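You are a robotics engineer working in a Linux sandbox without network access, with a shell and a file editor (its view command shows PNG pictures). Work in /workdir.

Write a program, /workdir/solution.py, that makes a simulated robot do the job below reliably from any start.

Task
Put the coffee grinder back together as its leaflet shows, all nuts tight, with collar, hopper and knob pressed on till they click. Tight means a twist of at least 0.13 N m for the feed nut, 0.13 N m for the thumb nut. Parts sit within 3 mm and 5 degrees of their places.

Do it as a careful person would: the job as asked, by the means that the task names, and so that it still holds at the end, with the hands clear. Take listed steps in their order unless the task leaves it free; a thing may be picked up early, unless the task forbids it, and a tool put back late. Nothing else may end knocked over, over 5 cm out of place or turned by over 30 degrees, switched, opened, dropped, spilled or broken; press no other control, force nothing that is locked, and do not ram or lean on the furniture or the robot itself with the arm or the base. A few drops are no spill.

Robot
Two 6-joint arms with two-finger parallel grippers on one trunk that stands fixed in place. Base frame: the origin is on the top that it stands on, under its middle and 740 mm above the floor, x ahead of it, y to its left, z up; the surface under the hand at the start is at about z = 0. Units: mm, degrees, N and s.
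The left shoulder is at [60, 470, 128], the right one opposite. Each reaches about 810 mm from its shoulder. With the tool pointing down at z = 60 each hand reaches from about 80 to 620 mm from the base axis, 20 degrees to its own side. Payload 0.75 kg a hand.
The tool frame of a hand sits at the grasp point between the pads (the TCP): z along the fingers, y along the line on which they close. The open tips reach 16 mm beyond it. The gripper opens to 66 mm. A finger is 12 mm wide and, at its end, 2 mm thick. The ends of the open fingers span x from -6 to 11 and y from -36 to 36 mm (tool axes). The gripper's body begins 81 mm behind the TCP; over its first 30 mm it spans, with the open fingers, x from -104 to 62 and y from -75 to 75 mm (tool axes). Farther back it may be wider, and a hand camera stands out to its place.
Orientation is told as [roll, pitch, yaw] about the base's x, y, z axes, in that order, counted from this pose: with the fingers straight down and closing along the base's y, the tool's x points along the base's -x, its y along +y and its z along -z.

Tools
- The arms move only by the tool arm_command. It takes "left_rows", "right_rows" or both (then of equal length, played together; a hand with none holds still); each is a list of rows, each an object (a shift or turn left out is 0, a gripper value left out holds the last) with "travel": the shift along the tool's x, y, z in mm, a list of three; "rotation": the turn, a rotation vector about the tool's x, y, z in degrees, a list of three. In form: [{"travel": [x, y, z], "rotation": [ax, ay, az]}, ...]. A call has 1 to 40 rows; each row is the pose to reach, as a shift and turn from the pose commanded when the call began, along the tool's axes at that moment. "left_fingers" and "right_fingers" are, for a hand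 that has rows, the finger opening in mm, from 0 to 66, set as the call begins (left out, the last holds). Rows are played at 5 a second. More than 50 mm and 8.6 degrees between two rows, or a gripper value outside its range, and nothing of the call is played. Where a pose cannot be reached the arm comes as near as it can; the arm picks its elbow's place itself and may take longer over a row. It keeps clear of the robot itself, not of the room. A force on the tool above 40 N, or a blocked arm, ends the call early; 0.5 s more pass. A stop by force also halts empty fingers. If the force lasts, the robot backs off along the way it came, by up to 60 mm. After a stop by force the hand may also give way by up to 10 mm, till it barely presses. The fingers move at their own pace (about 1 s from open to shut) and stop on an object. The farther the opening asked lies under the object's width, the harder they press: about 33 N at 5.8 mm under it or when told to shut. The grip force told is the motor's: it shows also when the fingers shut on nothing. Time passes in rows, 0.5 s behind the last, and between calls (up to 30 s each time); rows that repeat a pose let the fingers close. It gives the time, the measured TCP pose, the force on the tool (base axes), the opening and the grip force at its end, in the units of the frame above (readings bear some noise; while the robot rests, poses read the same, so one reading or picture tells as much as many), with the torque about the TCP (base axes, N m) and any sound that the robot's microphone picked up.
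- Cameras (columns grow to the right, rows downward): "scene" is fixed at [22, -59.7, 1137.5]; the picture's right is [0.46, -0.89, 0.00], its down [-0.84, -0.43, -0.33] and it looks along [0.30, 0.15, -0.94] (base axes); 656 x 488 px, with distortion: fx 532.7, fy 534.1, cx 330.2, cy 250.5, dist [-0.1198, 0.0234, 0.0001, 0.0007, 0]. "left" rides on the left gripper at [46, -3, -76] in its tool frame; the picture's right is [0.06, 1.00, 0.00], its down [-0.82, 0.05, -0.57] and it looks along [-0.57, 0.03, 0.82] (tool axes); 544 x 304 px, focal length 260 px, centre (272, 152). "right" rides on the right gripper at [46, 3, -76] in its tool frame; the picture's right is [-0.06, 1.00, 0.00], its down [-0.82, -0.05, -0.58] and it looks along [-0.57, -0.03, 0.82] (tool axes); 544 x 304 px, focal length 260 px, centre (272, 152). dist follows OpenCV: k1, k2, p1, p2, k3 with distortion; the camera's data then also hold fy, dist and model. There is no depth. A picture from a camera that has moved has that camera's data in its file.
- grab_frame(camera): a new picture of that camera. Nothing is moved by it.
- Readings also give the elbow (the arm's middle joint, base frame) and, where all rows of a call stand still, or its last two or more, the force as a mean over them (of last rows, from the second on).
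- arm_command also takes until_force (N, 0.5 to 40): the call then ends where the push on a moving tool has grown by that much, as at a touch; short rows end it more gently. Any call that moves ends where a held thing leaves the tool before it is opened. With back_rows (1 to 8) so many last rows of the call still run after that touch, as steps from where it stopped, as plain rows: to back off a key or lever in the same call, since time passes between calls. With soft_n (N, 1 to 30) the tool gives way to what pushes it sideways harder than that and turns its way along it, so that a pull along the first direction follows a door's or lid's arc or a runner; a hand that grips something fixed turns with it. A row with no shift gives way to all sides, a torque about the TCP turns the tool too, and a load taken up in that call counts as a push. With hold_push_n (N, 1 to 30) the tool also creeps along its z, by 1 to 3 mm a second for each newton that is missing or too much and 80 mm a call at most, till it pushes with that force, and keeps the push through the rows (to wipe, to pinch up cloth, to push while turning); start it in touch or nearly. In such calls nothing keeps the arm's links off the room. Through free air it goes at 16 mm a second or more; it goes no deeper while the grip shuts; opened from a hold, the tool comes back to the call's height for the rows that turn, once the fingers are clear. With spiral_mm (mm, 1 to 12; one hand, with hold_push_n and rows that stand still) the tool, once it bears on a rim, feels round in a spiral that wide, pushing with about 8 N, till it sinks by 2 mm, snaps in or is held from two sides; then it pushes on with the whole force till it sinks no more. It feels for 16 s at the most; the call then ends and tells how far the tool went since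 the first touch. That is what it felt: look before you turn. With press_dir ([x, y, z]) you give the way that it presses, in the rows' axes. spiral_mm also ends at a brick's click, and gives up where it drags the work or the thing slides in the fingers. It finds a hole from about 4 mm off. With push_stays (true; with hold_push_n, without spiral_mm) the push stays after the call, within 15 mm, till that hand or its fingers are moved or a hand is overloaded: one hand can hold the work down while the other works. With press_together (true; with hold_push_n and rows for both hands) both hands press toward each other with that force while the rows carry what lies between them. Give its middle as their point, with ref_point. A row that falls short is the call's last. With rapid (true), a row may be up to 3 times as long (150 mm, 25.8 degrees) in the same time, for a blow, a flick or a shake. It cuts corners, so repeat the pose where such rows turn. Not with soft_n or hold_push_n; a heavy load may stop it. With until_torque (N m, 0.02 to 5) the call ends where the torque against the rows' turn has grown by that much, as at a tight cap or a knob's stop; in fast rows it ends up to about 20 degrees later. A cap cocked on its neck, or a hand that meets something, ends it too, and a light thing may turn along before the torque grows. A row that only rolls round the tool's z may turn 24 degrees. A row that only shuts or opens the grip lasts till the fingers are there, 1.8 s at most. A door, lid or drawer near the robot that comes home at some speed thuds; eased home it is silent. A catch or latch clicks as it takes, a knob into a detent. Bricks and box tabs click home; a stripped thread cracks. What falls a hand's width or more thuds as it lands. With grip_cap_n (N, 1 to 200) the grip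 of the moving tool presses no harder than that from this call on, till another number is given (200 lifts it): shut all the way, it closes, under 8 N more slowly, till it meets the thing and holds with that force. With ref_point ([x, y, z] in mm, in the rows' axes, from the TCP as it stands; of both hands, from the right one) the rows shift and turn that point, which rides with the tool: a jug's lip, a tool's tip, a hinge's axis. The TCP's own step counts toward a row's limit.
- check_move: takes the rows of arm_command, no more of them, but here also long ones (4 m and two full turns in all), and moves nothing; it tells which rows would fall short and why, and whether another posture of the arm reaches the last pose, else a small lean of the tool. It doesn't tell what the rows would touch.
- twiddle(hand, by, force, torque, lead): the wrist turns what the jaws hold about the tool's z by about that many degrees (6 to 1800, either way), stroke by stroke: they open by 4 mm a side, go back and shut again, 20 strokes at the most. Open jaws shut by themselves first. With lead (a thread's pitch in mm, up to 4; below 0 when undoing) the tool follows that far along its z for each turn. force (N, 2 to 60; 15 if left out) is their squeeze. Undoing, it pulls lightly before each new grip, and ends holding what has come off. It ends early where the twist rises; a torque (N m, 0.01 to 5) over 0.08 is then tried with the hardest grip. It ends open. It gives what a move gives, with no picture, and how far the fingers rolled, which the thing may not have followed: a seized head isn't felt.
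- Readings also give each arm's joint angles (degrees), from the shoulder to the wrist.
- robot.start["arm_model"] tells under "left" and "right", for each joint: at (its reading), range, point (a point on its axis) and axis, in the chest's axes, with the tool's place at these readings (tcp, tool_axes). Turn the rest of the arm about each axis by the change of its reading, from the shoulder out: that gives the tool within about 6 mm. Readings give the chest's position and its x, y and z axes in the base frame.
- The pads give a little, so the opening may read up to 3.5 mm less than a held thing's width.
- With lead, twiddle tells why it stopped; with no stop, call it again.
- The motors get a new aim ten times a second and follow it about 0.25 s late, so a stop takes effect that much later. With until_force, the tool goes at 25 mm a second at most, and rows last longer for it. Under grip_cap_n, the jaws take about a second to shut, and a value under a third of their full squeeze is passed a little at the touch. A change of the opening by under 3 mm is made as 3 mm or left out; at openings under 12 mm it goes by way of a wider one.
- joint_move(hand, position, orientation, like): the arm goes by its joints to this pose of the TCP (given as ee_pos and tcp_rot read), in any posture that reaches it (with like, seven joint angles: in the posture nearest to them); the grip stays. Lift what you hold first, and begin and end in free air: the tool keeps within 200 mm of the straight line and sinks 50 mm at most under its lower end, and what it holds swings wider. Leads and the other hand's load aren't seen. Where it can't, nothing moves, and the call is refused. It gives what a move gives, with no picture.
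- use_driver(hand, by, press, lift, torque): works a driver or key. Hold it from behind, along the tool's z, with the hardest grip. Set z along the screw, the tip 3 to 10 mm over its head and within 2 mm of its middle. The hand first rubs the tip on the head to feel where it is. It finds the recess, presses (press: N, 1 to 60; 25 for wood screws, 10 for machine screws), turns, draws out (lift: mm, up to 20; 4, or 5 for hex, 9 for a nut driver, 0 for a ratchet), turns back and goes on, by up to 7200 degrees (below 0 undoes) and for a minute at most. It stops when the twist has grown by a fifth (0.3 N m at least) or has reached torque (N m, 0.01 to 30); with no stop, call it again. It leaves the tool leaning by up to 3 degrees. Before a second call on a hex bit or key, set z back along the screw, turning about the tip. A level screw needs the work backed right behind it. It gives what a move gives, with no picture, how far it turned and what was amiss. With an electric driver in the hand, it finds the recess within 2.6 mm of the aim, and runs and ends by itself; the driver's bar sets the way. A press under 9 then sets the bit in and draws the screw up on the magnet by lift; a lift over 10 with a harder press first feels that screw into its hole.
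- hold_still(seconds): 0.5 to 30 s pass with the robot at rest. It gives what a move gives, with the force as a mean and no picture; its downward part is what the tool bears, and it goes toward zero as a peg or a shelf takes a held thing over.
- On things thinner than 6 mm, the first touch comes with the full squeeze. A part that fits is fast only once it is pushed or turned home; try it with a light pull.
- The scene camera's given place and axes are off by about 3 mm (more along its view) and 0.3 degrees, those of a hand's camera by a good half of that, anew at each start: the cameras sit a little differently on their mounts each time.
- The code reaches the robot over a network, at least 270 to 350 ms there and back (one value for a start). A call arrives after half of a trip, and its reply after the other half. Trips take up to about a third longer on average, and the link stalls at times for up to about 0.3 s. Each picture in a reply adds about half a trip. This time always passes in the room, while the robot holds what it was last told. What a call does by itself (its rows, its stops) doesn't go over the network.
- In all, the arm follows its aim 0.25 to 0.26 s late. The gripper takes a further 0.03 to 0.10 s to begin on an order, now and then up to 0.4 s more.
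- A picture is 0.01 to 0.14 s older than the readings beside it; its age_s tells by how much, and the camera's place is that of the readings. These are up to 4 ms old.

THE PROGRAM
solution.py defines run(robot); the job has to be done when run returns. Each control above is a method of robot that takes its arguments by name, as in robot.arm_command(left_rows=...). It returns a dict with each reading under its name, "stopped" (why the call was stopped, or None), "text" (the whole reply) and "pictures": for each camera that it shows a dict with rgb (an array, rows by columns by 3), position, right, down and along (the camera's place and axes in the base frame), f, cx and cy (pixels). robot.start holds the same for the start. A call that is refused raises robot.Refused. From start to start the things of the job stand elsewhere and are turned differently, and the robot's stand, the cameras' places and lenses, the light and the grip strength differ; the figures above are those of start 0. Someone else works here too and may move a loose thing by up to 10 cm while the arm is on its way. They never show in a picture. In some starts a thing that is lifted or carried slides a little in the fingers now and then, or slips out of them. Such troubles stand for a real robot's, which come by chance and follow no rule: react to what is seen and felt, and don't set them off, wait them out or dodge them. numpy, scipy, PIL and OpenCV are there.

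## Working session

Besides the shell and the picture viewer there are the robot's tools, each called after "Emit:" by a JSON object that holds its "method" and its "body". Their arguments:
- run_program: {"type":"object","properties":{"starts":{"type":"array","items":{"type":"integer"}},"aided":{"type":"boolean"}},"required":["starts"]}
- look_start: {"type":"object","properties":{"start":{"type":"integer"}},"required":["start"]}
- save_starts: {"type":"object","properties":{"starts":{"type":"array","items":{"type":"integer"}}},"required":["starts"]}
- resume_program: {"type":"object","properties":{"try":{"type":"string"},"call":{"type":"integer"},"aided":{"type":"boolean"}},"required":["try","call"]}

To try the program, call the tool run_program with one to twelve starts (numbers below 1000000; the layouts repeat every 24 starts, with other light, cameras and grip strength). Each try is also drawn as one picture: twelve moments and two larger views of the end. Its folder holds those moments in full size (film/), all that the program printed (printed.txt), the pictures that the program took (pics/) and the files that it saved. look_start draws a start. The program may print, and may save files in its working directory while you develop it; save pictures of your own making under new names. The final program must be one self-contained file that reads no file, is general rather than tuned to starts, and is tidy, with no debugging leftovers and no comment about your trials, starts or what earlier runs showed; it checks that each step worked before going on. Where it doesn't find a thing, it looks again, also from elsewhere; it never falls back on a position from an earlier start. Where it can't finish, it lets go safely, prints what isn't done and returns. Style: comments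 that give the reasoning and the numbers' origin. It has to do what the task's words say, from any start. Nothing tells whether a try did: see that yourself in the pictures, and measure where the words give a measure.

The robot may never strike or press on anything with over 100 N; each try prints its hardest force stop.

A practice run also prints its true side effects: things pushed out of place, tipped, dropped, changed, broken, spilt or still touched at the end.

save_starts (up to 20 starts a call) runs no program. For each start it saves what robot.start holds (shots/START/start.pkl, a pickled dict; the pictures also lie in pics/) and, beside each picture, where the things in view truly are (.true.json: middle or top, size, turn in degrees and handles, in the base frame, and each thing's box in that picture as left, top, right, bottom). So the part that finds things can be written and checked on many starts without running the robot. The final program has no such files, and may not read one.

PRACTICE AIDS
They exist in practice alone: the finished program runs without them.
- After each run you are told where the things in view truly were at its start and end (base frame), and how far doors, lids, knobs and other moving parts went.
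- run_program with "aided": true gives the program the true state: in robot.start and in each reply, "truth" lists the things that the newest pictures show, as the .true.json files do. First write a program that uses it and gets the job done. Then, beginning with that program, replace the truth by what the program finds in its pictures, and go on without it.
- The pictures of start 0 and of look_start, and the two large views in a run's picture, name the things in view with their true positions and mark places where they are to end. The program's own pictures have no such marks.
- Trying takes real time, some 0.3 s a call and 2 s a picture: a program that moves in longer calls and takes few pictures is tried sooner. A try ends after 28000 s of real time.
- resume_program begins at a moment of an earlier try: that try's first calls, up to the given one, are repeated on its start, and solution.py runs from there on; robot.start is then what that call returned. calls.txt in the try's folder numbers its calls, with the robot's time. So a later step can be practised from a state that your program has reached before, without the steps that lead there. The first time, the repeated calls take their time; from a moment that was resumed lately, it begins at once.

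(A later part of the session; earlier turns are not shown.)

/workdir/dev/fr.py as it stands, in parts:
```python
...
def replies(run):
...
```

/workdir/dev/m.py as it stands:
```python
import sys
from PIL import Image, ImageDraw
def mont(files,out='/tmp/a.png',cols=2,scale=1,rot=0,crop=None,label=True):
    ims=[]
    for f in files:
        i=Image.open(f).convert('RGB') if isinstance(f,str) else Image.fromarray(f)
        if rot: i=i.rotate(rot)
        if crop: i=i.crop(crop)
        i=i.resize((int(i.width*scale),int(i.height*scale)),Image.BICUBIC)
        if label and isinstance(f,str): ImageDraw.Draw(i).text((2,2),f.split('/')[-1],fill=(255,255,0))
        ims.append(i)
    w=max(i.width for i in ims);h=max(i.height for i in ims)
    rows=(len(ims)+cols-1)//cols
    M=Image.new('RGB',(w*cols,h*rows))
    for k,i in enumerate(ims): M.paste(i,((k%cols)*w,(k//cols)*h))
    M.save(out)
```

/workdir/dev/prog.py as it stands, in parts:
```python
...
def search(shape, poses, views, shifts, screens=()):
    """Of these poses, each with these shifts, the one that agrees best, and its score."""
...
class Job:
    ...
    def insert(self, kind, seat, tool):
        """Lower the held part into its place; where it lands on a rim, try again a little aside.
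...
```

```bash
cd /workdir && cat > dev/heard.py <<'EOF'
import sys,glob,re
for d in sorted(glob.glob(f'/workdir/runs/{sys.argv[1]}*')):
    n=None;log=open(d+'/log.txt').read().splitlines()
    for l in open(d+'/replies.txt'):
        if l.startswith('--- '): n=int(l.split()[1])
        if l.startswith('heard'):
            prev=[x for x in log if int(x.split()[0])<=n and re.search(' (fetch|stage|slide) ',x)]
            print(d[-8:],n,l.strip(),'|',prev[-1][:30] if prev else '','|',[x[:90] for x in log if x.startswith(f'{n} ')][:1])
EOF
python dev/heard.py 032; grep -vE " (locate|grinder|hold) " runs/032_start7/log.txt | tail -32 | cut -c1-170
```

```text
2_start0 260 heard: snap | 243 fetch grind collar 10.73 2 | ['260 press 12 [-0.4 0.6 -1.0] [-0.1 0.3 -0.5] [3.0 -5.8 21.1] ']
_start12 177 heard: snap | 155 fetch grind collar 14.61 3 | ['177 press 17 [-0.6 0.2 -0.8] [0.1 0.2 0.0] [1.8 -0.5 20.1] ']
_start18 314 heard: snap | 294 fetch grind collar 14.66 2 | ['314 press 22 [-0.4 0.6 -1.6] [-0.1 0.2 0.2] [-2.6 2.9 16.9] ']
_start18 347 heard: snap | 322 fetch hopper 18.37 300 12  | ['347 press 22 [-1.8 1.4 -1.0] [0.2 0.1 -0.1] [6.4 -6.9 23.9] ']
2_start5 182 heard: snap | 163 fetch grind collar 14.56 2 | ['182 press 12 [0.1 0.2 -1.1] [-0.2 -0.1 0.0] [10.2 -10.0 16.7] ']
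2_start5 215 heard: snap | 192 fetch hopper 16.17 285 36  | ['215 press 17 [-3.2 5.7 -3.8] [1.3 0.7 0.2] [1.6 -0.4 29.7] ']
2_start5 398 heard: snap | 342 fetch knob 9.82 30 -36 5.6 | ['398 press 12 [-0.2 0.4 -1.6] [2.2 -3.3 -1.5] [7.5 -16.0 21.6] ']
2_start7 259 heard: snap | 241 fetch grind collar 14.39 2 | ['259 press 12 [-0.2 0.5 -1.0] [-0.1 -0.2 -0.1] [5.6 -8.5 15.1] ']
2_start7 307 heard: snap | 286 fetch hopper 19.72 285 0 9 | ['307 press 22 [-0.1 0.0 -1.8] [-0.1 -0.1 -0.2] [7.3 -9.6 24.2] ']
2_start8 521 heard: snap | 500 fetch grind collar 14.59 2 | ['521 press 22 [-0.6 0.1 -1.7] [0.1 0.1 -0.4] [4.5 -5.8 19.0] ']
2_start8 788 heard: thud | 765 fetch hopper lid 18.70 300 | []
2_start8 834 heard: snap | 816 fetch knob 14.12 60 -12 8. | ['834 press 12 [-0.3 0.1 -1.1] [0.5 -0.7 -0.7] [0.8 -6.2 19.9] ']
503 press 17 [-0.1 -0.0 0.0] [0.1 -0.3 -0.1] [-1.7 2.4 13.2] 
504 press 22 [-0.1 -0.0 0.0] [0.1 -0.3 -0.1] [4.6 -6.3 23.1] 
505 press 26 [-0.1 -0.0 -0.0] [0.0 -0.2 -0.1] [-0.8 0.2 22.1] 
506 press 30 [-0.2 -0.0 -0.1] [0.1 -0.3 -0.2] [5.5 -5.3 29.7] 
507 press 34 [-0.2 -0.0 -0.1] [0.2 -0.3 -0.2] [8.9 -8.3 33.2] 
507 NO CLICK
512 inspect knob 0.06 0.14 1.65 [1.5 -0.5 10.8] 0.35 [0.6 0.3 1.0 1.3 1.4 1.0] TRUE [-66.1 -52.8 53.3] tilt 0
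512 MARK seated
512 fetch spout 12.43 15 -12 8.68 -10.00
517 shut 26.60 28 [-0.1 0.0 1.1]
519 MARK fetched
522 over [-0.2 -0.1 29.3] [0.1 -0.2 0.1]
523 lower [0.3 -1.0 23.8] [19.2 -18.7 8.4]
524 lower [0.5 -1.3 23.9] [17.7 -15.9 11.4]
525 lower [1.7 -1.3 23.4] [18.7 -15.7 11.5]
525 rests spout 23.39 
529 over [0.2 0.0 31.2] [-0.0 0.1 0.0]
530 lower [0.3 0.2 24.1] [19.8 -20.1 6.0]
531 lower [0.5 -0.0 16.5] [18.9 -18.4 5.7]
532 lower [0.4 -0.1 6.2] [16.4 -16.7 3.8]
533 lower [0.1 -0.1 -0.6] [14.8 -14.6 10.8]
534 lower [-0.1 0.0 -0.5] [15.2 -14.8 12.0]
534 rests spout -0.46 
534 MARK touch
539 inspect spout 0.73 0.89 1.74 [0.5 0.0 -0.6] 0.82 [0.8 0.8 0.7 1.1 1.1 1.0] TRUE [-0.0 4.1 -0.3] tilt 0
539 MARK seated
539 fetch dosing cup 13.60 285 45 5.05 -60.00
549 shut 53.10 53.80 [1.9 0.2 0.9]
551 MARK fetched
551 FAILED the left arm finds no free way
557 lower [-0.1 0.1 1.1] [2.0 -1.4 8.5]
558 lower [-0.3 0.1 1.0] [3.5 -1.7 13.2]
```

```bash
cd /workdir && grep -vE " (locate|grinder|hold) " runs/032_start5/log.txt | awk '/fetch grind collar/{f=1} f' | cut -c1-170 | head -120
```

```text
163 fetch grind collar 14.56 285 0 9.93 100.00
168 shut 51.00 53.40 [-0.0 1.7 1.2]
170 MARK fetched
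177 over [-0.0 -0.0 19.4] [-0.1 -0.1 0.0]
178 lower [0.3 -0.3 15.0] [5.2 -6.7 4.9]
179 lower [-0.2 -0.3 11.0] [5.4 -7.0 4.5]
180 lower [-0.4 0.1 1.8] [5.4 -6.4 5.3]
181 lower [-0.5 -0.2 1.5] [7.4 -8.4 12.8]
181 rests grind collar 1.45 
181 MARK touch
182 press 12 [0.1 0.2 -1.1] [-0.2 -0.1 0.0] [10.2 -10.0 16.7] 
183 press 17 [-0.2 0.6 -1.0] [0.0 0.1 0.0] [-4.1 6.7 12.4] 
184 press 22 [-0.3 0.7 -1.0] [0.1 0.2 0.1] [2.8 -2.0 22.7] 
185 press 26 [-0.2 0.7 -1.0] [0.0 0.1 0.1] [-0.5 2.2 28.3] 
186 press 30 [-0.3 0.7 -1.1] [0.0 0.1 0.1] [3.7 -2.5 32.9] 
187 press 34 [-0.4 0.6 -2.0] [-0.1 0.2 0.1] [7.2 -5.5 38.6] 
187 NO CLICK
192 inspect grind collar 0.65 0.88 0.89 [-0.4 -0.2 1.2] 1.04 [0.1 0.1 0.3 0.7 0.7 1.0] TRUE [-1.7 4.2 -1.4] tilt 0
192 MARK seated
192 fetch hopper 16.17 285 36 6.28 90.00
198 shut 59.20 60 [-0.4 -0.1 0.9]
200 MARK fetched
205 over [0.6 -0.3 16.5] [-0.1 0.3 -0.1]
206 lower [0.0 0.2 10.8] [3.6 -3.9 4.2]
207 lower [-0.2 0.4 6.1] [4.8 -5.0 8.3]
208 lower [0.6 -1.2 5.5] [4.9 -3.8 13.4]
209 lower [1.3 -2.7 4.7] [4.0 -5.5 13.1]
210 lower [1.8 -4.2 3.9] [5.3 -6.0 13.3]
211 lower [3.4 -6.7 2.3] [3.8 -2.5 14.7]
212 lower [4.1 -7.5 0.2] [1.8 -0.1 11.2]
213 lower [4.6 -8.7 -0.1] [2.6 -1.0 12.5]
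213 rests hopper -0.10 
213 MARK touch
214 press 12 [-1.8 2.7 -1.8] [0.8 0.4 0.3] [3.6 -1.1 20.9] 
215 press 17 [-3.2 5.7 -3.8] [1.3 0.7 0.2] [1.6 -0.4 29.7] 
216 press 22 [-3.4 6.1 -4.3] [1.4 0.7 -0.1] [6.5 -8.3 38.3] 
217 MISHAP stopped in row 2 (left hand): the force on the tool passed its limit at 40 N (the readings are from after the stop); the commanded pose is now the measured one
224 FAILED stopped in row 5 (left hand): the force on the tool passed its limit at 41 N (the readings are from after the stop); the commanded pose is now the measured one
232 lower [1.3 -1.7 13.8] [-1.5 10.4 36.0]
233 lower [1.3 -1.7 13.5] [-2.2 9.9 35.2]
236 stage bean guard right 9.09 30 24 10.20 [140.0 -10.0 0.0] 0
242 shut 10.50 10.20 [0.1 -0.7 0.9]
248 lower [1.7 -0.9 0.6] [1.8 2.3 7.6]
249 lower [1.7 -0.5 0.5] [0.7 -4.3 10.0]
252 fetch bean guard 19.74 300 0 9.82 150.00
258 shut 10.30 10.20 [-0.4 0.2 0.8]
260 MARK fetched
266 over [0.4 0.3 34.8] [0.2 0.1 0.2]
267 lower [0.3 0.4 27.5] [10.0 -12.3 7.0]
268 lower [-0.0 1.6 15.3] [10.7 -11.4 5.3]
269 lower [-0.7 2.5 3.5] [10.1 -12.2 5.3]
270 lower [-0.8 3.1 -8.1] [6.7 -8.4 5.2]
270 rests bean guard -8.12 
270 MARK touch
275 inspect bean guard 0.12 0.29 0.89 [2.0 -0.9 0.4] 1.70 [0.2 0.2 0.6 0.8 0.8 1.0] TRUE [-2.7 29.9 -66.2] tilt 94
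275 MARK seated
275 stage hopper lid right 11.79 60 0 20 [140.0 -10.0 0.0] 0
282 shut 18.40 20 [0.4 1.1 0.7]
289 lower [0.4 0.1 0.9] [1.3 7.1 14.6]
290 lower [0.4 0.2 0.8] [0.6 0.4 13.6]
293 fetch hopper lid 19.47 300 0 9.82 70.00
302 shut 18.10 20 [-0.5 -0.0 1.1]
304 MARK fetched
312 over [0.3 -0.4 10.3] [-0.0 -0.0 0.1]
313 lower [-0.5 -0.6 2.6] [10.5 -13.4 7.9]
314 lower [-0.8 -0.4 -5.6] [9.7 -13.2 7.7]
314 rests hopper lid -5.59 
314 MARK touch
319 inspect hopper lid 0.03 0.23 3.18 [1.0 -1.0 6.4] 1.86 [0.2 0.2 0.5 0.6 0.7 1.0] TRUE [-1.1 29.1 -100.0] tilt 93
319 MARK seated
319 fetch brush 17.11 300 -12 8.36 40.00
327 shut 16.60 17.80 [-0.3 0.3 0.0]
329 MARK fetched
333 over [0.1 0.5 20.8] [0.1 0.1 0.4]
334 lower [-0.2 -0.3 15.4] [1.4 -5.5 4.3]
335 lower [-0.6 -0.7 3.7] [3.1 -3.4 3.8]
336 lower [-0.8 -0.9 0.3] [5.3 -10.4 15.3]
337 lower [-0.8 -0.9 0.2] [4.3 -6.3 16.4]
337 rests brush 0.23 
337 MARK touch
342 inspect brush 0.51 0.61 1.39 [-2.7 0.7 8.0] 1.54 [0.3 0.4 1.0 0.4 0.3 1.0] TRUE [-0.5 1.6 -6.5] tilt 0
342 MARK seated
342 fetch knob 9.82 30 -36 5.64 90.00
351 shut 24.60 25.60 [-0.1 -0.1 0.0]
353 MARK fetched
362 over [0.8 0.0 15.2] [-0.1 -0.3 0.0]
363 lower [1.4 0.3 11.0] [5.1 -0.6 10.2]
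364 lower [1.4 0.6 10.9] [3.8 1.4 12.1]
365 lower [1.5 0.7 10.8] [3.5 1.7 12.4]
365 rests knob 10.81 
374 over [0.5 0.3 15.2] [0.3 -0.1 0.0]
375 lower [1.0 0.1 12.8] [3.1 -2.3 4.4]
376 lower [0.9 0.4 10.7] [1.6 1.3 7.1]
377 lower [1.0 0.5 10.6] [6.0 -0.1 11.4]
378 lower [1.0 0.6 10.5] [6.2 -1.6 11.1]
378 rests knob 10.52 
383 over [-0.4 -0.0 14.0] [0.1 0.2 -0.0]
384 lower [-0.4 0.4 10.6] [-6.9 7.1 5.9]
385 lower [-0.4 0.6 10.4] [-2.8 6.4 11.0]
386 lower [-0.4 0.7 10.3] [6.5 0.3 13.8]
386 rests knob 10.30 
393 over [0.3 -0.1 13.7] [0.1 -0.1 0.1]
394 lower [0.8 0.0 9.4] [2.4 -0.8 3.0]
395 lower [1.4 -0.3 3.8] [1.1 -0.3 3.3]
396 lower [1.6 0.1 0.7] [4.8 0.6 12.3]
397 lower [1.6 0.1 0.8] [-3.1 4.5 9.4]
397 rests knob 0.78 
397 MARK touch
398 press 12 [-0.2 0.4 -1.6] [2.2 -3.3 -1.5] [7.5 -16.0 21.6] 
399 press 17 [1.5 1.7 -4.1] [3.1 -4.3 -2.0] [8.8 -20.1 22.7] 
400 MISHAP stopped in row 9 (left hand): the force on the tool passed its limit at 42 N (the readings are from after the stop); the commanded pose is now the measured one
402 FAILED stopped in row 5 (left hand): the force on the tool passed its limit at 40 N (the readings are from after the stop); the commanded pose is now the measured one
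```

View /workdir/runs/032_start7/film.png

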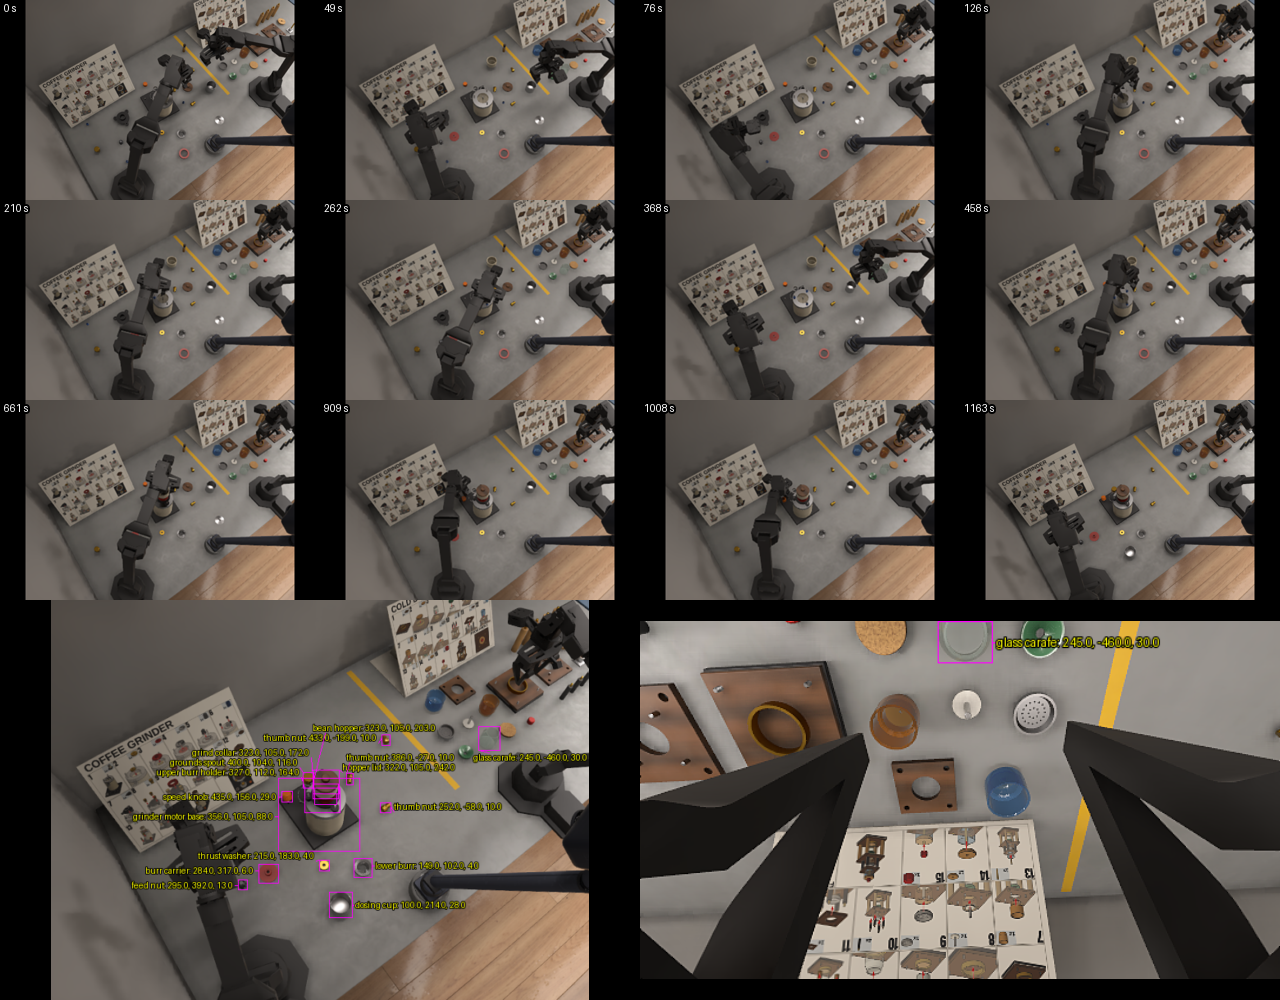

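```bash
cd /workdir && grep -E " (grinder|hold) " runs/032_start7/log.txt | awk '$1>415 && $1<460' | cut -c1-200; grep -E " (grinder|hold) " runs/032_start5/log.txt | awk '$1>350 && $1<400' | cut -c1-200;  grep -E "." runs/032_start8/log.txt | awk '$1>815' | cut -c1-200| head -50; ls runs/032_start7/n04[2-3]* runs/032_start5/n03[5-9]* runs/032_start8/n08[2-3]*
```

```text
419 hold knob 0.57 0.77 [0.1 0.3 -0.1] [0.2 -0.2 0.1] [0.2 0.2 0.4 0.7 0.6 1.5] 24.80 TRUE [-92.8 -46.6 14.6] tilt 0
421 hold knob 0.56 0.78 [0.1 0.0 -0.4] [-0.1 0.1 -0.1] [0.2 0.2 0.4 0.7 0.6 1.5] 24.80 TRUE [-71.0 -42.2 35.9] tilt 0
421 grinder 0.42 0.53 [0.1 5.7 -0.1] 0.41 [0.1 0.4 0.3 0.3]
432 hold knob 0.57 0.78 [0.2 0.1 -0.1] [-0.3 0.7 -0.1] [0.2 0.2 0.4 0.7 0.6 1.5] 24.80 TRUE [-67.5 -51.7 45.3] tilt 0
432 grinder 0.58 0.34 [1.0 0.2 -0.1] 0.19 [0.3 0.5 0.4 0.3]
444 hold knob 0.57 0.80 [0.2 0.0 -0.1] [-0.1 0.5 -0.0] [0.2 0.1 0.4 0.6 0.6 1.5] 24.80 TRUE [-69.4 -51.9 46.1] tilt 0
444 grinder 0.51 0.49 [-0.1 -0.3 0.1] -0.10 [0.2 0.5 0.4 0.3]
454 hold knob 0.46 0.54 [1.7 0.1 -1.0] [-0.2 0.9 -0.1] [0.2 0.2 0.5 0.7 0.7 1.5] 24.80 TRUE [-68.3 -51.9 47.5] tilt 0
454 grinder 0.48 0.49 [-0.2 -0.2 0.0] 0.33 [0.2 0.5 0.3 0.3]
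353 hold knob 0.65 0.78 [-0.1 -0.1 0.2] [0.2 0.9 0.4] [0.2 0.2 0.4 0.8 0.7 1.2] 24.60 TRUE [-2.6 3.7 -0.4] tilt 0
355 hold knob 0.61 0.79 [0.0 0.0 -0.1] [-0.0 -0.3 -0.0] [0.3 0.2 0.4 0.8 0.7 1.2] 24.60 TRUE [-1.0 4.8 -0.5] tilt 0
355 grinder 0.78 0.86 [-1.0 -0.3 0.3] -0.36 [0.3 0.1 0.3 0.2]
367 hold knob 0.61 0.80 [0.2 0.1 0.3] [-0.2 1.0 -0.4] [0.2 0.2 0.4 0.8 0.7 1.2] 24.60 TRUE [-1.1 5.0 -0.0] tilt 1
367 grinder 0.82 0.83 [0.1 0.1 0.2] -0.21 [0.3 0.1 0.3 0.2]
380 hold knob 0.60 0.80 [-0.1 -0.1 -0.2] [0.1 -0.6 0.1] [0.3 0.2 0.4 0.8 0.7 1.2] 24.60 TRUE [-1.1 5.9 -0.5] tilt 2
380 grinder 0.81 0.78 [0.2 -0.2 0.1] -0.01 [0.3 0.1 0.3 0.2]
388 hold knob 0.60 0.81 [0.1 0.1 0.1] [-0.1 0.6 -0.2] [0.3 0.2 0.4 0.8 0.7 1.2] 24.60 TRUE [-1.1 5.4 -0.7] tilt 1
388 grinder 0.80 0.81 [-0.3 0.1 0.1] 0.02 [0.3 0.1 0.3 0.2]
816 grinder 0.79 0.73 [-0.2 0.0 -0.0] -0.08 [0.1 0.2 0.2 0.1]
816 inspect brush 0.55 0.47 1.18 [-2.4 -0.1 0.9] 1.38 [0.5 0.3 1.2 0.3 0.6 1.0] TRUE [4.0 2.3 0.4] tilt 0
816 MARK seated
816 fetch knob 14.12 60 -12 8.32 -40.00
819 locate knob 0.66 0.80 [-0.4 -0.4 -0.0] 0.32 TRUE [9.8 73.4 11.5] tilt 0
823 shut 24.80 25.60 [-0.0 -0.4 1.0]
825 hold knob 0.56 0.63 [0.5 0.1 0.3] [-0.2 0.1 -0.1] [0.2 0.2 0.4 0.7 0.6 1.5] 24.80 TRUE [11.2 73.5 -17.2] tilt 0
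825 MARK fetched
827 hold knob 0.59 0.68 [0.3 0.0 -0.3] [-0.1 0.1 -0.0] [0.2 0.2 0.5 0.7 0.6 1.5] 24.60 TRUE [-47.5 -69.5 39.7] tilt 0
827 grinder 0.78 0.74 [0.2 -0.2 0.3] 0.05 [0.1 0.3 0.3 0.2]
828 over [-0.1 0.3 15.3] [0.2 0.2 -0.2]
829 lower [-0.4 -0.2 9.4] [1.7 -1.7 4.3]
830 lower [-0.3 -0.4 2.4] [0.0 -0.9 3.0]
831 lower [-0.3 -0.6 1.6] [3.2 -0.5 19.6]
832 lower [-0.3 -0.6 1.6] [1.6 0.3 19.5]
833 lower [-0.3 -0.5 1.5] [2.6 0.7 20.3]
833 rests knob 1.53 
833 MARK touch
834 press 12 [-0.3 0.1 -1.1] [0.5 -0.7 -0.7] [0.8 -6.2 19.9] 
835 press 17 [-0.2 0.0 -1.2] [0.8 -0.9 -1.0] [-3.1 -6.1 19.5] 
836 press 22 [-0.2 0.0 -1.4] [1.2 -1.3 -1.5] [-7.9 -5.0 21.4] 
837 press 26 [-0.2 -0.1 -1.7] [1.3 -1.5 -2.0] [-1.9 -10.3 26.3] 
838 press 30 [0.5 0.3 -3.7] [1.6 -1.9 -2.0] [-5.2 -9.4 23.7] 
839 press 34 [1.4 0.9 -6.2] [1.9 -2.3 -2.5] [0.9 -13.8 28.0] 
839 NO CLICK
844 grinder 0.76 0.73 [-0.1 0.2 0.4] 0.15 [0.1 0.3 0.2 0.2]
844 inspect knob 0.70 0.81 0.27 [0.0 -0.2 2.0] 0.75 [0.2 0.2 0.7 0.8 0.8 1.0] TRUE [29.7 85.2 -19.9] tilt 0
844 MARK seated
844 fetch spout 12.24 60 -12 8.40 -90.00
846 locate spout 0.74 0.86 [-0.3 -0.6 -0.1] 1.29 TRUE [-0.9 1.4 0.3] tilt 0
851 shut 26.50 28 [0.7 -1.2 -0.1]
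853 hold spout 0.57 0.73 [0.3 -0.1 0.1] [-0.0 -0.5 -0.0] [0.5 0.3 0.4 0.6 0.7 1.4] 26.50 TRUE [-1.3 1.5 0.9] tilt 1
853 MARK fetched
855 hold spout 0.58 0.83 [0.0 0.2 0.0] [-0.1 -0.0 -0.1] [0.5 0.4 0.4 0.6 0.7 1.4] 26.50 TRUE [1.1 1.4 0.3] tilt 1
855 grinder 0.59 0.56 [0.1 -0.5 0.4] 0.22 [0.1 0.1 0.3 0.1]
859 over [0.0 0.0 31.0] [-0.0 -0.2 0.0]
860 lower [-0.1 -0.2 24.4] [6.8 -4.2 3.4]
861 lower [-0.0 -0.4 19.3] [7.2 -5.7 3.7]
862 lower [0.3 -0.3 9.0] [8.0 -6.7 3.8]
863 lower [-0.1 -0.1 -0.5] [6.3 -5.4 3.5]
864 lower [-0.3 -0.1 -0.7] [11.3 -8.5 11.9]
864 rests spout -0.67 
864 MARK touch
869 grinder 0.68 0.64 [0.0 0.2 0.3] -0.21 [0.1 0.1 0.3 0.1]
869 inspect spout 0.68 0.83 1.17 [0.3 -0.6 -0.7] 1.01 [0.6 0.7 0.7 1.1 0.9 1.0] TRUE [1.1 1.7 -0.4] tilt 0
869 MARK seated
869 fetch dosing cup 13.58 165 36 5.00 40.00
872 locate dosing cup 0.78 0.61 [-0.7 0.2 -0.1] 0.87 TRUE [3.0 -0.5 0.8] tilt 0
876 shut 52.60 53.80 [-0.6 0.3 0.9]
878 hold dosing cup 0.76 0.71 [1.0 -0.1 -0.3] [0.0 0.6 -0.1] [0.3 0.1 0.3 0.8 0.2 1.0] 52.60 TRUE [3.7 -0.5 0.2] tilt 0
runs/032_start5/n0353_hold.jpg
runs/032_start5/n0355_grinder.jpg
runs/032_start5/n0355_hold.jpg
runs/032_start5/n0367_grinder.jpg
runs/032_start5/n0367_hold.jpg
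runs/032_start5/n0380_grinder.jpg
runs/032_start5/n0380_hold.jpg
runs/032_start5/n0388_grinder.jpg
runs/032_start5/n0388_hold.jpg
runs/032_start7/n0421_grinder.jpg
runs/032_start7/n0421_hold.jpg
runs/032_start7/n0432_grinder.jpg
runs/032_start7/n0432_hold.jpg
runs/032_start8/n0825_hold.jpg
runs/032_start8/n0827_grinder.jpg
runs/032_start8/n0827_hold.jpg
```

```bash
cd /workdir && python -c "
import sys;sys.path.insert(0,'dev')
from m import mont
mont(['runs/032_start7/n0421_grinder.jpg','runs/032_start7/n0432_grinder.jpg','runs/032_start5/n0355_grinder.jpg','runs/032_start8/n0827_grinder.jpg'],cols=2,scale=0.8)"; ls runs/032_start7/film
```

```text
00_0s.png
01_49s.png
02_76s.png
03_126s.png
04_210s.png
05_262s.png
06_368s.png
07_458s.png
08_661s.png
09_909s.png
10_1008s.png
11_1163s.png
```

View /tmp/a.png

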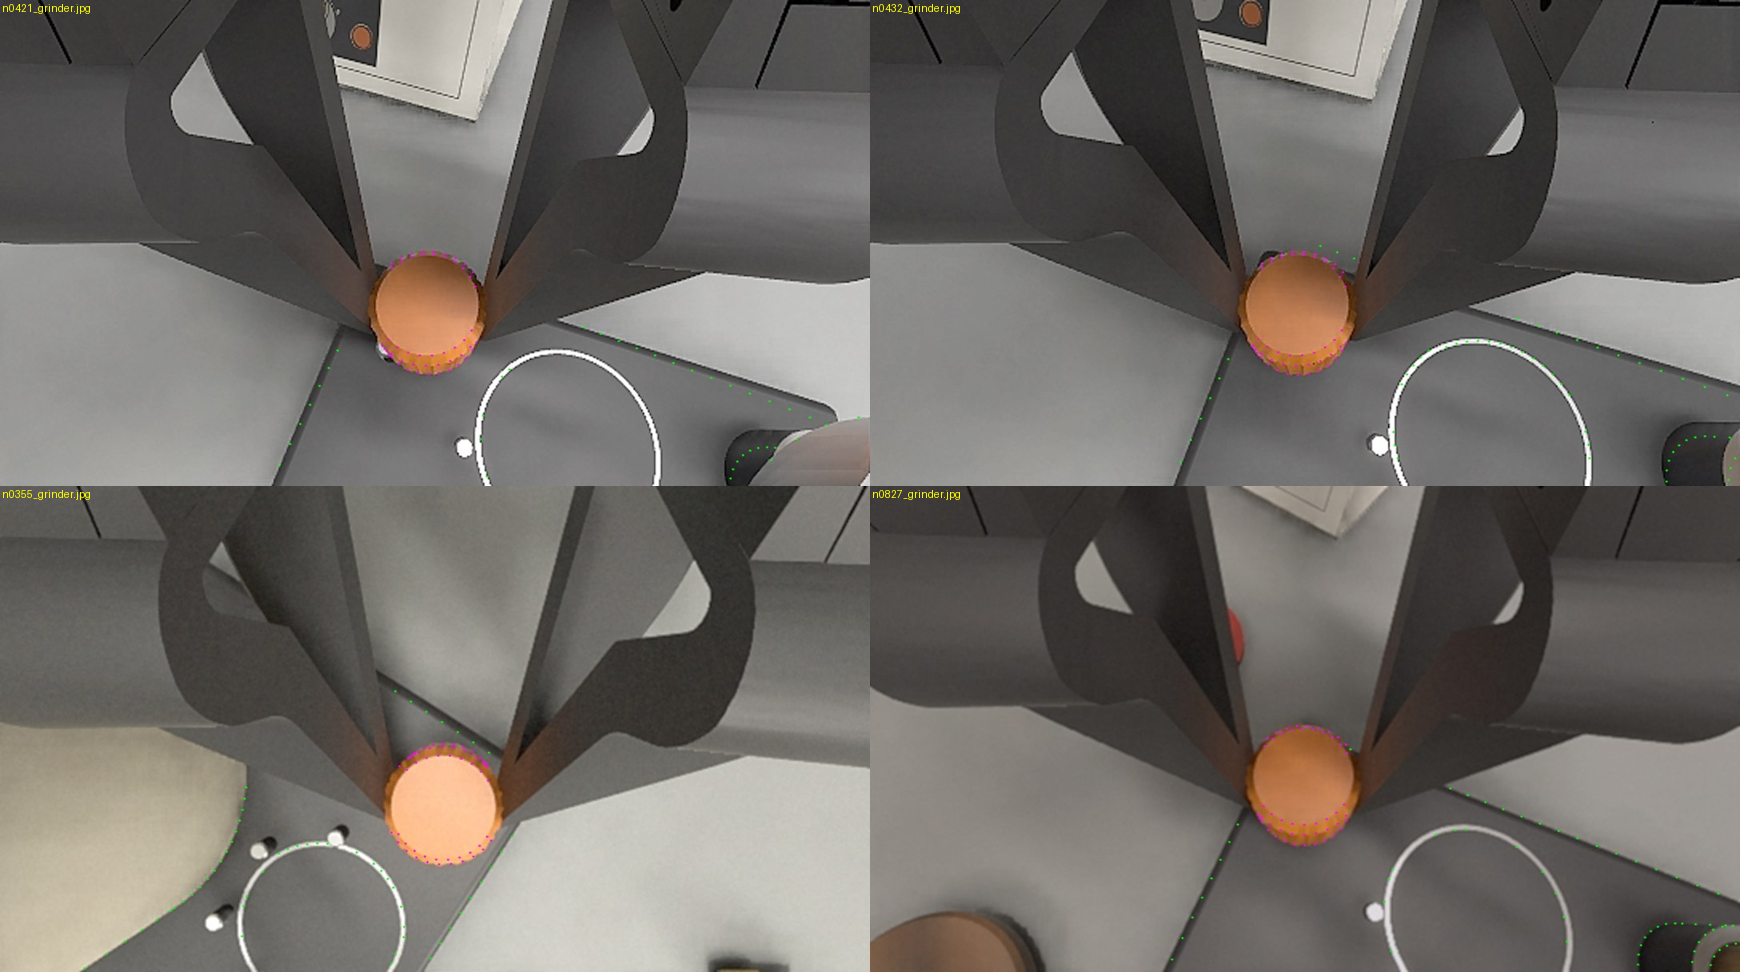

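```bash
cd /workdir && awk '$1>=379 && $1<=411' runs/032_start7/log.txt | cut -c1-170; python - <<'EOF'
import re
n=None
for l in open('/workdir/runs/032_start7/replies.txt'):
    if l.startswith('--- '): n=int(l.split()[1]); hd=l.strip()
    if 389<=n<=421:
        if l.startswith('left_ee_pos'): p=l.strip()[12:]
        if l.startswith('left_tcp_rot'): r=l.strip()[13:]
        if l.startswith('left_wrist_force'): print(hd[4:60],p,r,l.strip()[17:])
EOF
python -c "
import sys;sys.path.insert(0,'dev')
from m import mont
import glob
mont(sorted(glob.glob('runs/032_start7/n039*_grinder.jpg')+glob.glob('runs/032_start7/n0410*')+glob.glob('runs/032_start7/n0363*inspect*'))[:4],cols=2,scale=0.7)"
```

```text
379 fetch brush -3.79 270 54 0.15 30.00
383 locate brush 0.45 0.68 [0.5 -2.6 0.1] 0.93 TRUE [0.9 3.5 0.9] tilt 0
388 shut 16.50 17.80 [-0.0 0.2 0.1]
390 hold brush 0.42 0.66 [-1.5 0.3 0.9] [0.0 -5.6 -0.0] [0.2 0.1 0.2 0.9 0.8 0.8] 16.50 TRUE [0.3 1.4 0.5] tilt 0
390 MARK fetched
393 hold brush 0.37 0.59 [0.1 -0.0 -0.0] [-0.1 0.6 0.3] [0.2 0.1 0.2 0.9 0.8 0.8] 16.30 TRUE [0.2 2.6 -0.4] tilt 1
393 grinder 0.78 0.87 [-1.8 -0.2 -0.1] -0.38 [0.5 0.2 0.3 0.2]
400 over [-0.0 0.4 22.5] [0.1 -0.1 -0.2]
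401 lower [-0.2 0.0 15.6] [8.4 -6.4 4.7]
402 lower [0.3 -0.2 5.5] [5.8 -3.4 5.0]
403 lower [0.9 -0.2 1.8] [2.3 0.9 8.4]
404 lower [1.6 0.4 1.6] [17.5 -9.6 12.0]
405 lower [2.0 0.8 1.0] [18.4 -7.8 13.5]
405 rests brush 0.97 
405 MARK touch
410 grinder 0.27 0.40 [-3.2 4.9 -0.0] 0.24 [1.3 0.4 0.4 0.9]
410 inspect brush 0.12 0.30 2.14 [-1.4 1.9 3.8] 0.95 [0.6 0.6 0.4 0.8 0.8 1.0] TRUE [6.6 10.4 -2.3] tilt 0
410 MARK seated
410 fetch knob 7.78 120 -12 1.76 -100.00
389 arm_command {'left_rows': 8}  [166.5, 4.1, 68.1]  [4.6, -52.8, -98.7]  [0.4, 2.4, -6.8]
391 arm_command {'left_rows': 24}  [337.3, 71.4, 355.0]  [4.0, -49.6, -81.1]  [-9.0, 7.9, -8.9]
392 arm_command {'left_rows': 23}  [422.8, 30.5, 72.2]  [-2.0, -48.9, -139.9]  [-6.2, 4.2, 3.1]
394 arm_command {'left_rows': 6}  [416.4, 34.4, 58.1]  [-2.9, -44.6, -139.6]  [24.8, -18.7, -0.9]
395 arm_command {'left_rows': 5}  [415.1, 35.5, 62.9]  [-3.6, -44.1, -139.5]  [7.8, -6.0, 3.7]
396 arm_command {'left_rows': 5}  [415.7, 34.1, 58.7]  [-2.9, -44.5, -139.5]  [14.4, -11.2, 2.4]
397 arm_command {'left_rows': 5}  [416.2, 34.7, 70.8]  [-2.2, -44.2, -140.1]  [1.0, -0.7, 2.3]
398 arm_command {'left_rows': 5}  [415.8, 33.2, 66.9]  [-2.2, -44.0, -140.0]  [6.7, -4.5, 3.6]
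399 arm_command {'left_rows': 5}  [417.0, 34.0, 65.5]  [-2.1, -44.4, -140.0]  [2.4, -1.1, 2.2]
400 arm_command {'left_rows': 5}  [416.0, 34.5, 65.1]  [-2.7, -44.1, -139.9]  [5.0, -3.3, 4.1]
401 arm_command {'left_rows': 4}  [415.6, 34.3, 58.2]  [-2.4, -44.3, -140.1]  [8.4, -6.4, 4.7]
402 arm_command {'left_rows': 4}  [415.8, 34.3, 48.1]  [-2.4, -44.2, -140.0]  [5.8, -3.4, 5.0]
403 arm_command {'left_rows': 4}  [416.3, 34.3, 44.4]  [-2.0, -44.4, -140.2]  [2.3, 0.9, 8.4]
404 arm_command {'left_rows': 4}  [416.6, 34.8, 43.9]  [-1.8, -45.6, -139.9]  [17.5, -9.6, 12.0]
405 arm_command {'left_rows': 4}  [416.6, 35.2, 43.1]  [-1.9, -46.8, -139.3]  [18.4, -7.8, 13.5]
406 arm_command {'left_rows': 4}  [416.7, 35.4, 42.8]  [-1.9, -47.2, -139.0]  [10.0, -5.9, 1.5]
407 arm_command {'left_rows': 3, 'left_fingers': 21.8}  [415.5, 35.5, 42.3]  [-2.2, -47.1, -139.1]  [-9.0, 6.3, 0.4]
408 arm_command {'left_rows': 6}  [414.9, 34.9, 80.5]  [-3.0, -46.9, -138.2]  [-3.4, 2.6, -6.0]
409 arm_command {'left_rows': 3, 'left_fingers': 66.0}  [419.1, 35.3, 84.4]  [-1.8, -47.0, -138.5]  [4.9, -2.8, -5.6]
411 arm_command {'left_rows': 29, 'left_fingers': 41.6}  [427.3, 101.6, 201.8]  [-11.4, 13.6, 12.6]  [18.4, -13.9, 6.0]
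412 arm_command {'left_rows': 29}  [506.7, 104.4, 75.1]  [-4.8, 10.7, 117.5]  [4.1, -2.8, 4.3]
414 arm_command {'left_rows': 5}  [507.4, 98.4, 33.1]  [-4.2, 10.3, 117.2]  [3.5, -2.2, 4.3]
415 arm_command {'left_rows': 4}  [508.9, 98.0, 20.3]  [-4.5, 9.6, 116.4]  [-12.3, 10.8, 0.2]
416 arm_command {'left_rows': 5}  [509.6, 96.4, 20.8]  [-4.4, 10.0, 116.6]  [-4.6, 3.4, 1.1]
417 arm_command {'left_rows': 3, 'left_fingers': 0.0}  [509.5, 96.6, 20.5]  [-4.3, 9.9, 116.6]  [-7.2, 6.6, 1.1]
418 arm_command {'left_rows': 5}  [509.2, 99.1, 44.2]  [-4.3, 9.2, 117.0]  [-1.8, 1.9, -7.3]
420 arm_command {'left_rows': 25}  [434.2, 153.1, 61.7]  [2.4, 8.1, 12.1]  [2.3, -2.8, 4.6]
```

View /tmp/a.png

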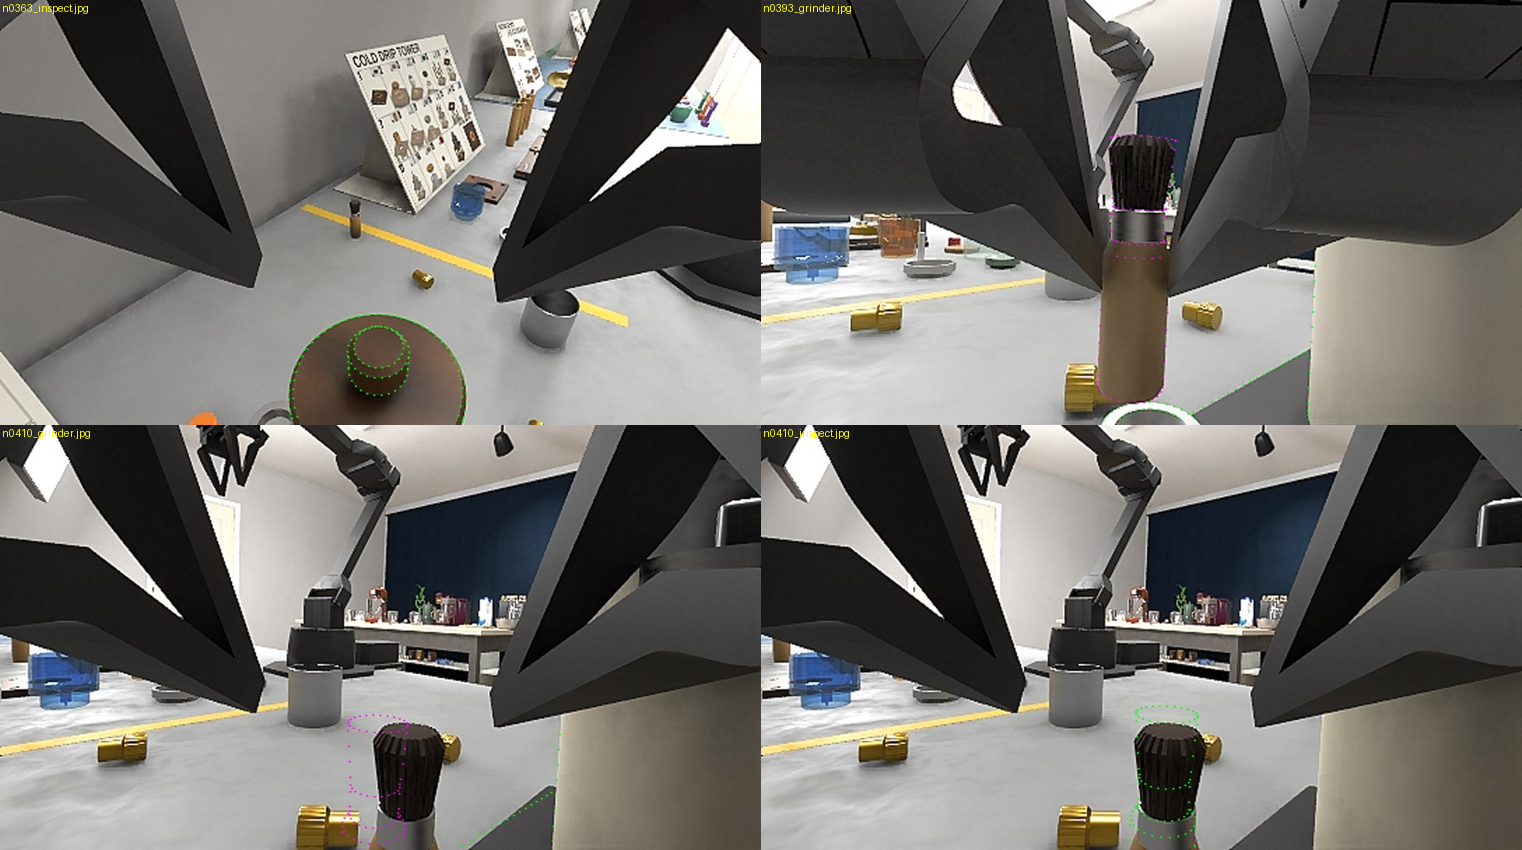

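```bash
cd /workdir && grep -E "MISHAP|gone|found|FAILED|fetch |stage|rests|inspect|locate die" runs/032_start8/log.txt | cut -c1-150 | head -60; echo; grep -E "MISHAP|gone|found|FAILED|fetch |stage|rests" runs/032_start18/log.txt | cut -c1-150 | head -24
```

```text
64 fetch die spring 14.61 285 0 9.96 20.00
66 locate die spring 0.01 0.03 [-0.9 4.6 0.0] 3.14 TRUE [-41.5 101.1 -0.3] tilt 0
66 MISHAP the die spring is not where it was
138 gone die spring 0.00
138 fetch die spring 14.43 270 0 9.76 30.00
140 locate die spring 0.53 0.72 [-0.2 -1.2 -0.0] 0.47 TRUE [1.6 0.9 0.8] tilt 0
157 rests die spring -1.30 
162 inspect die spring 0.44 0.60 0.91 [-0.2 -0.5 -0.8] 0.43 [0.5 0.5 1.5 1.6 1.5 1.0] TRUE [1.7 1.1 1.6] tilt 0
162 fetch die spring 14.41 345 0 9.76 -50.00
164 locate die spring 0.56 0.65 [0.7 -0.8 -0.1] 0.87 TRUE [0.5 1.3 0.8] tilt 0
181 rests die spring -1.25 
186 inspect die spring 0.46 0.59 0.90 [-0.2 -0.8 -0.8] 0.25 [0.5 0.5 1.5 1.6 1.5 1.0] TRUE [1.4 0.7 1.9] tilt 0
186 MISHAP no die spring is to be seen
258 MISHAP no die spring is to be seen
331 MISHAP no die spring is to be seen
404 MISHAP no die spring is to be seen
477 MISHAP no die spring is to be seen
477 FAILED no die spring is to be seen
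477 fetch upper burr holder 19.83 0 0 9.93 0.00
495 rests upper burr holder 0.00 
500 inspect upper burr holder 0.39 0.34 1.08 [0.3 -0.4 0.2] 0.53 [0.2 0.2 0.3 0.5 0.5 0.2] TRUE [7.5 -4.8 -3.9] tilt 10
500 fetch grind collar 14.59 285 0 9.93 10.00
518 rests grind collar -1.53 
529 inspect grind collar 0.45 0.64 1.02 [0.3 -0.2 -2.6] 4.16 [0.2 0.3 0.5 0.9 1.0 1.0] TRUE [2.5 0.4 -0.5] tilt 10
529 fetch hopper 12.50 285 45 2.54 10.00
538 MISHAP the grinder is not where it was
621 found die spring [121.5 184.5 7.2] 0.00
621 fetch hopper 19.91 330 0 9.97 -120.00
639 rests hopper 5.19 
650 inspect hopper 0.15 0.19 1.67 [-0.8 2.1 -1.1] 1.79 [0.3 0.3 0.6 0.3 0.3 1.0] TRUE [3.6 -1.5 -34.9] tilt 10
650 fetch bean guard 7.09 345 24 6.86 -50.00
662 MISHAP the grinder is not where it was
743 fetch bean guard 15.01 330 0 9.96 -20.00
760 rests bean guard -8.28 
765 inspect bean guard 0.23 0.35 0.66 [0.1 -2.6 4.0] 0.86 [0.3 0.3 1.1 1.0 0.9 1.0] TRUE [9.1 -6.3 -32.5] tilt 10
765 fetch hopper lid 18.70 300 12 8.73 0.00
786 rests hopper lid -6.28 
791 inspect hopper lid 0.00 0.12 3.16 [1.5 1.5 6.5] 0.93 [0.3 0.2 0.8 1.0 0.9 1.0] TRUE [9.9 -13.1 -62.4] tilt 10
791 fetch brush 16.04 60 -12 7.99 -70.00
811 rests brush 0.42 
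816 inspect brush 0.55 0.47 1.18 [-2.4 -0.1 0.9] 1.38 [0.5 0.3 1.2 0.3 0.6 1.0] TRUE [4.0 2.3 0.4] tilt 0
816 fetch knob 14.12 60 -12 8.32 -40.00
833 rests knob 1.53 
844 inspect knob 0.70 0.81 0.27 [0.0 -0.2 2.0] 0.75 [0.2 0.2 0.7 0.8 0.8 1.0] TRUE [29.7 85.2 -19.9] tilt 0
844 fetch spout 12.24 60 -12 8.40 -90.00
864 rests spout -0.67 
869 inspect spout 0.68 0.83 1.17 [0.3 -0.6 -0.7] 1.01 [0.6 0.7 0.7 1.1 0.9 1.0] TRUE [1.1 1.7 -0.4] tilt 0
869 fetch dosing cup 13.58 165 36 5.00 40.00
878 FAILED the left arm finds no free way

64 fetch die spring 14.64 300 0 9.96 100.00
87 rests die spring -0.71 
92 fetch die spring 14.63 0 0 9.95 50.00
114 rests die spring -1.64 
119 fetch die spring 13.75 15 0 9.06 20.00
139 rests die spring -0.08 
144 fetch upper burr holder 19.71 300 0 9.77 120.00
164 rests upper burr holder 15.24 
173 rests upper burr holder 16.56 
179 rests upper burr holder 17.08 
190 rests upper burr holder 16.16 
192 MISHAP the grinder is not where it was
273 fetch upper burr holder 19.97 330 0 9.99 120.00
289 rests upper burr holder -0.52 
294 fetch grind collar 14.66 285 0 9.98 120.00
311 rests grind collar 1.08 
322 fetch hopper 18.37 300 12 8.42 100.00
344 rests hopper -1.17 
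349 MISHAP stopped in row 3 (left hand): the force on the tool passed its limit at 40 N (the readings are from after the stop); the commanded pose is 
355 FAILED stopped in row 5 (left hand): the force on the tool passed its limit at 40 N (the readings are from after the stop); the commanded pose is 
```

```bash
cd /workdir && awk '$1>=144 && $1<=192' runs/032_start18/log.txt | cut -c1-170;  awk '$1>=529 && $1<=540' runs/032_start8/log.txt | cut -c1-170; python -c "
import sys;sys.path.insert(0,'dev')
from m import mont
import glob
f=sorted(glob.glob('runs/032_start18/n01[5-9]*_grinder.jpg'));print(f)
mont([f[0],f[1],f[-1],'runs/032_start8/n0538_grinder.jpg'],cols=2,scale=0.7)"
```

```text
144 grinder 0.61 0.64 [0.1 0.1 -0.3] -0.03 [0.1 0.1 0.1 0.1]
144 inspect die spring 0.42 0.58 0.78 [0.7 0.9 -1.2] 0.61 [0.4 0.5 1.4 1.6 1.4 1.0] TRUE [2.6 -0.2 2.2] tilt 0
144 MARK seated
144 fetch upper burr holder 19.71 300 0 9.77 120.00
146 locate upper burr holder 0.49 0.54 [-0.2 0.5 0.4] 1.04 TRUE [7.7 -6.9 -0.4] tilt 0
150 shut 34.90 35.80 [0.9 -0.1 1.0]
152 hold upper burr holder 0.49 0.57 [-0.8 0.6 -0.1] [0.5 -0.2 -0.3] [0.1 0.1 0.1 0.2 0.2 0.1] 34.90 TRUE [7.8 -6.6 -0.4] tilt 0
152 MARK fetched
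154 hold upper burr holder 0.16 0.24 [-1.4 0.2 -1.3] [0.0 -5.1 -0.0] [0.1 0.1 0.2 0.3 0.3 0.1] 34.60 TRUE [10.6 -3.5 -8.3] tilt 1
154 grinder 0.52 0.54 [0.0 -0.2 -0.1] 0.06 [0.1 0.2 0.3 0.1]
159 over [0.0 -0.0 21.4] [-0.4 -0.5 -0.0]
160 lower [-0.5 0.4 18.6] [3.1 -3.9 23.6]
161 lower [-0.6 0.8 17.0] [6.6 -7.0 26.8]
162 lower [-1.0 0.9 15.3] [8.0 -8.1 27.7]
163 lower [-0.9 0.9 15.3] [6.6 -7.9 29.1]
164 lower [-1.0 1.0 15.2] [7.3 -7.9 29.3]
164 rests upper burr holder 15.24 
166 hold upper burr holder 0.19 0.37 [-2.6 -0.2 -1.2] [-0.5 -2.4 -0.1] [0.1 0.1 0.1 0.3 0.2 0.2] 34.40 TRUE [9.8 -3.7 0.9] tilt 0
166 grinder 0.45 0.46 [0.0 -0.9 -0.2] -0.43 [0.1 0.2 0.3 0.1]
170 over [0.4 -0.4 19.8] [0.4 0.3 -0.1]
171 lower [0.5 -0.3 16.5] [10.3 -9.4 15.2]
172 lower [0.5 -0.3 16.5] [8.6 -8.4 16.6]
173 lower [0.5 -0.2 16.6] [8.7 -9.3 16.7]
173 rests upper burr holder 16.56 
175 hold upper burr holder 0.20 0.35 [-0.2 0.1 -0.4] [-0.1 -0.7 -0.7] [0.1 0.1 0.1 0.2 0.2 0.2] 34.40 TRUE [10.1 -3.2 0.1] tilt 1
175 grinder 0.33 0.37 [-0.1 -1.4 0.1] -0.58 [0.2 0.2 0.4 0.2]
176 over [0.2 -0.5 19.7] [0.4 0.3 0.3]
177 lower [0.7 -1.3 17.1] [9.7 -9.5 12.8]
178 lower [0.8 -1.3 17.0] [7.1 -7.9 13.9]
179 lower [0.9 -1.4 17.1] [6.8 -7.5 13.7]
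179 rests upper burr holder 17.08 
181 hold upper burr holder 0.19 0.34 [0.7 0.3 0.7] [-0.7 1.5 -0.2] [0.1 0.1 0.1 0.3 0.2 0.2] 34.40 TRUE [10.3 -3.8 0.9] tilt 2
181 grinder 0.37 0.30 [1.1 -3.7 -0.1] 0.55 [0.2 0.2 0.4 0.3]
187 over [-0.3 0.2 20.3] [0.2 0.2 0.1]
188 lower [-0.3 0.1 16.3] [10.2 -8.4 10.5]
189 lower [-0.5 0.2 16.2] [8.4 -8.6 12.3]
190 lower [-0.6 0.3 16.2] [9.3 -9.4 10.7]
190 rests upper burr holder 16.16 
192 hold upper burr holder 0.21 0.37 [0.9 0.1 -0.1] [-0.1 2.0 0.8] [0.1 0.1 0.1 0.3 0.2 0.2] 34.40 TRUE [10.1 -4.0 0.4] tilt 3
192 grinder 0.19 0.36 [-0.7 4.5 0.2] -0.17 [0.2 0.3 0.4 0.3]
192 MISHAP the grinder is not where it was
529 grinder 0.51 0.52 [-0.0 -0.1 -0.1] 0.06 [0.1 0.1 0.2 0.1]
529 inspect grind collar 0.45 0.64 1.02 [0.3 -0.2 -2.6] 4.16 [0.2 0.3 0.5 0.9 1.0 1.0] TRUE [2.5 0.4 -0.5] tilt 10
529 MARK seated
529 fetch hopper 12.50 285 45 2.54 10.00
531 locate hopper 0.76 0.60 [-0.4 -0.9 -0.1] 0.86 TRUE [3.0 3.6 0.4] tilt 0
534 shut 59.60 60 [-0.7 -0.2 1.5]
536 hold hopper 0.66 0.63 [0.8 0.3 0.4] [-0.2 1.1 0.4] [0.2 0.1 0.2 0.8 0.1 0.8] 59.60 TRUE [3.1 3.2 1.0] tilt 1
536 MARK fetched
538 hold hopper 0.60 0.57 [-0.3 -0.2 0.4] [0.0 -1.8 -0.0] [0.2 0.2 0.2 0.8 0.1 0.9] 59.40 TRUE [1.4 1.8 0.0] tilt 2
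538 grinder 0.00 0.00 [-5.0 0.0 0.0] 0.00 [2.0 2.0 0.5 1.0]
538 MISHAP the grinder is not where it was
['runs/032_start18/n0154_grinder.jpg', 'runs/032_start18/n0166_grinder.jpg', 'runs/032_start18/n0175_grinder.jpg', 'runs/032_start18/n0181_grinder.jpg', 'runs/032_start18/n0192_grinder.jpg']
```

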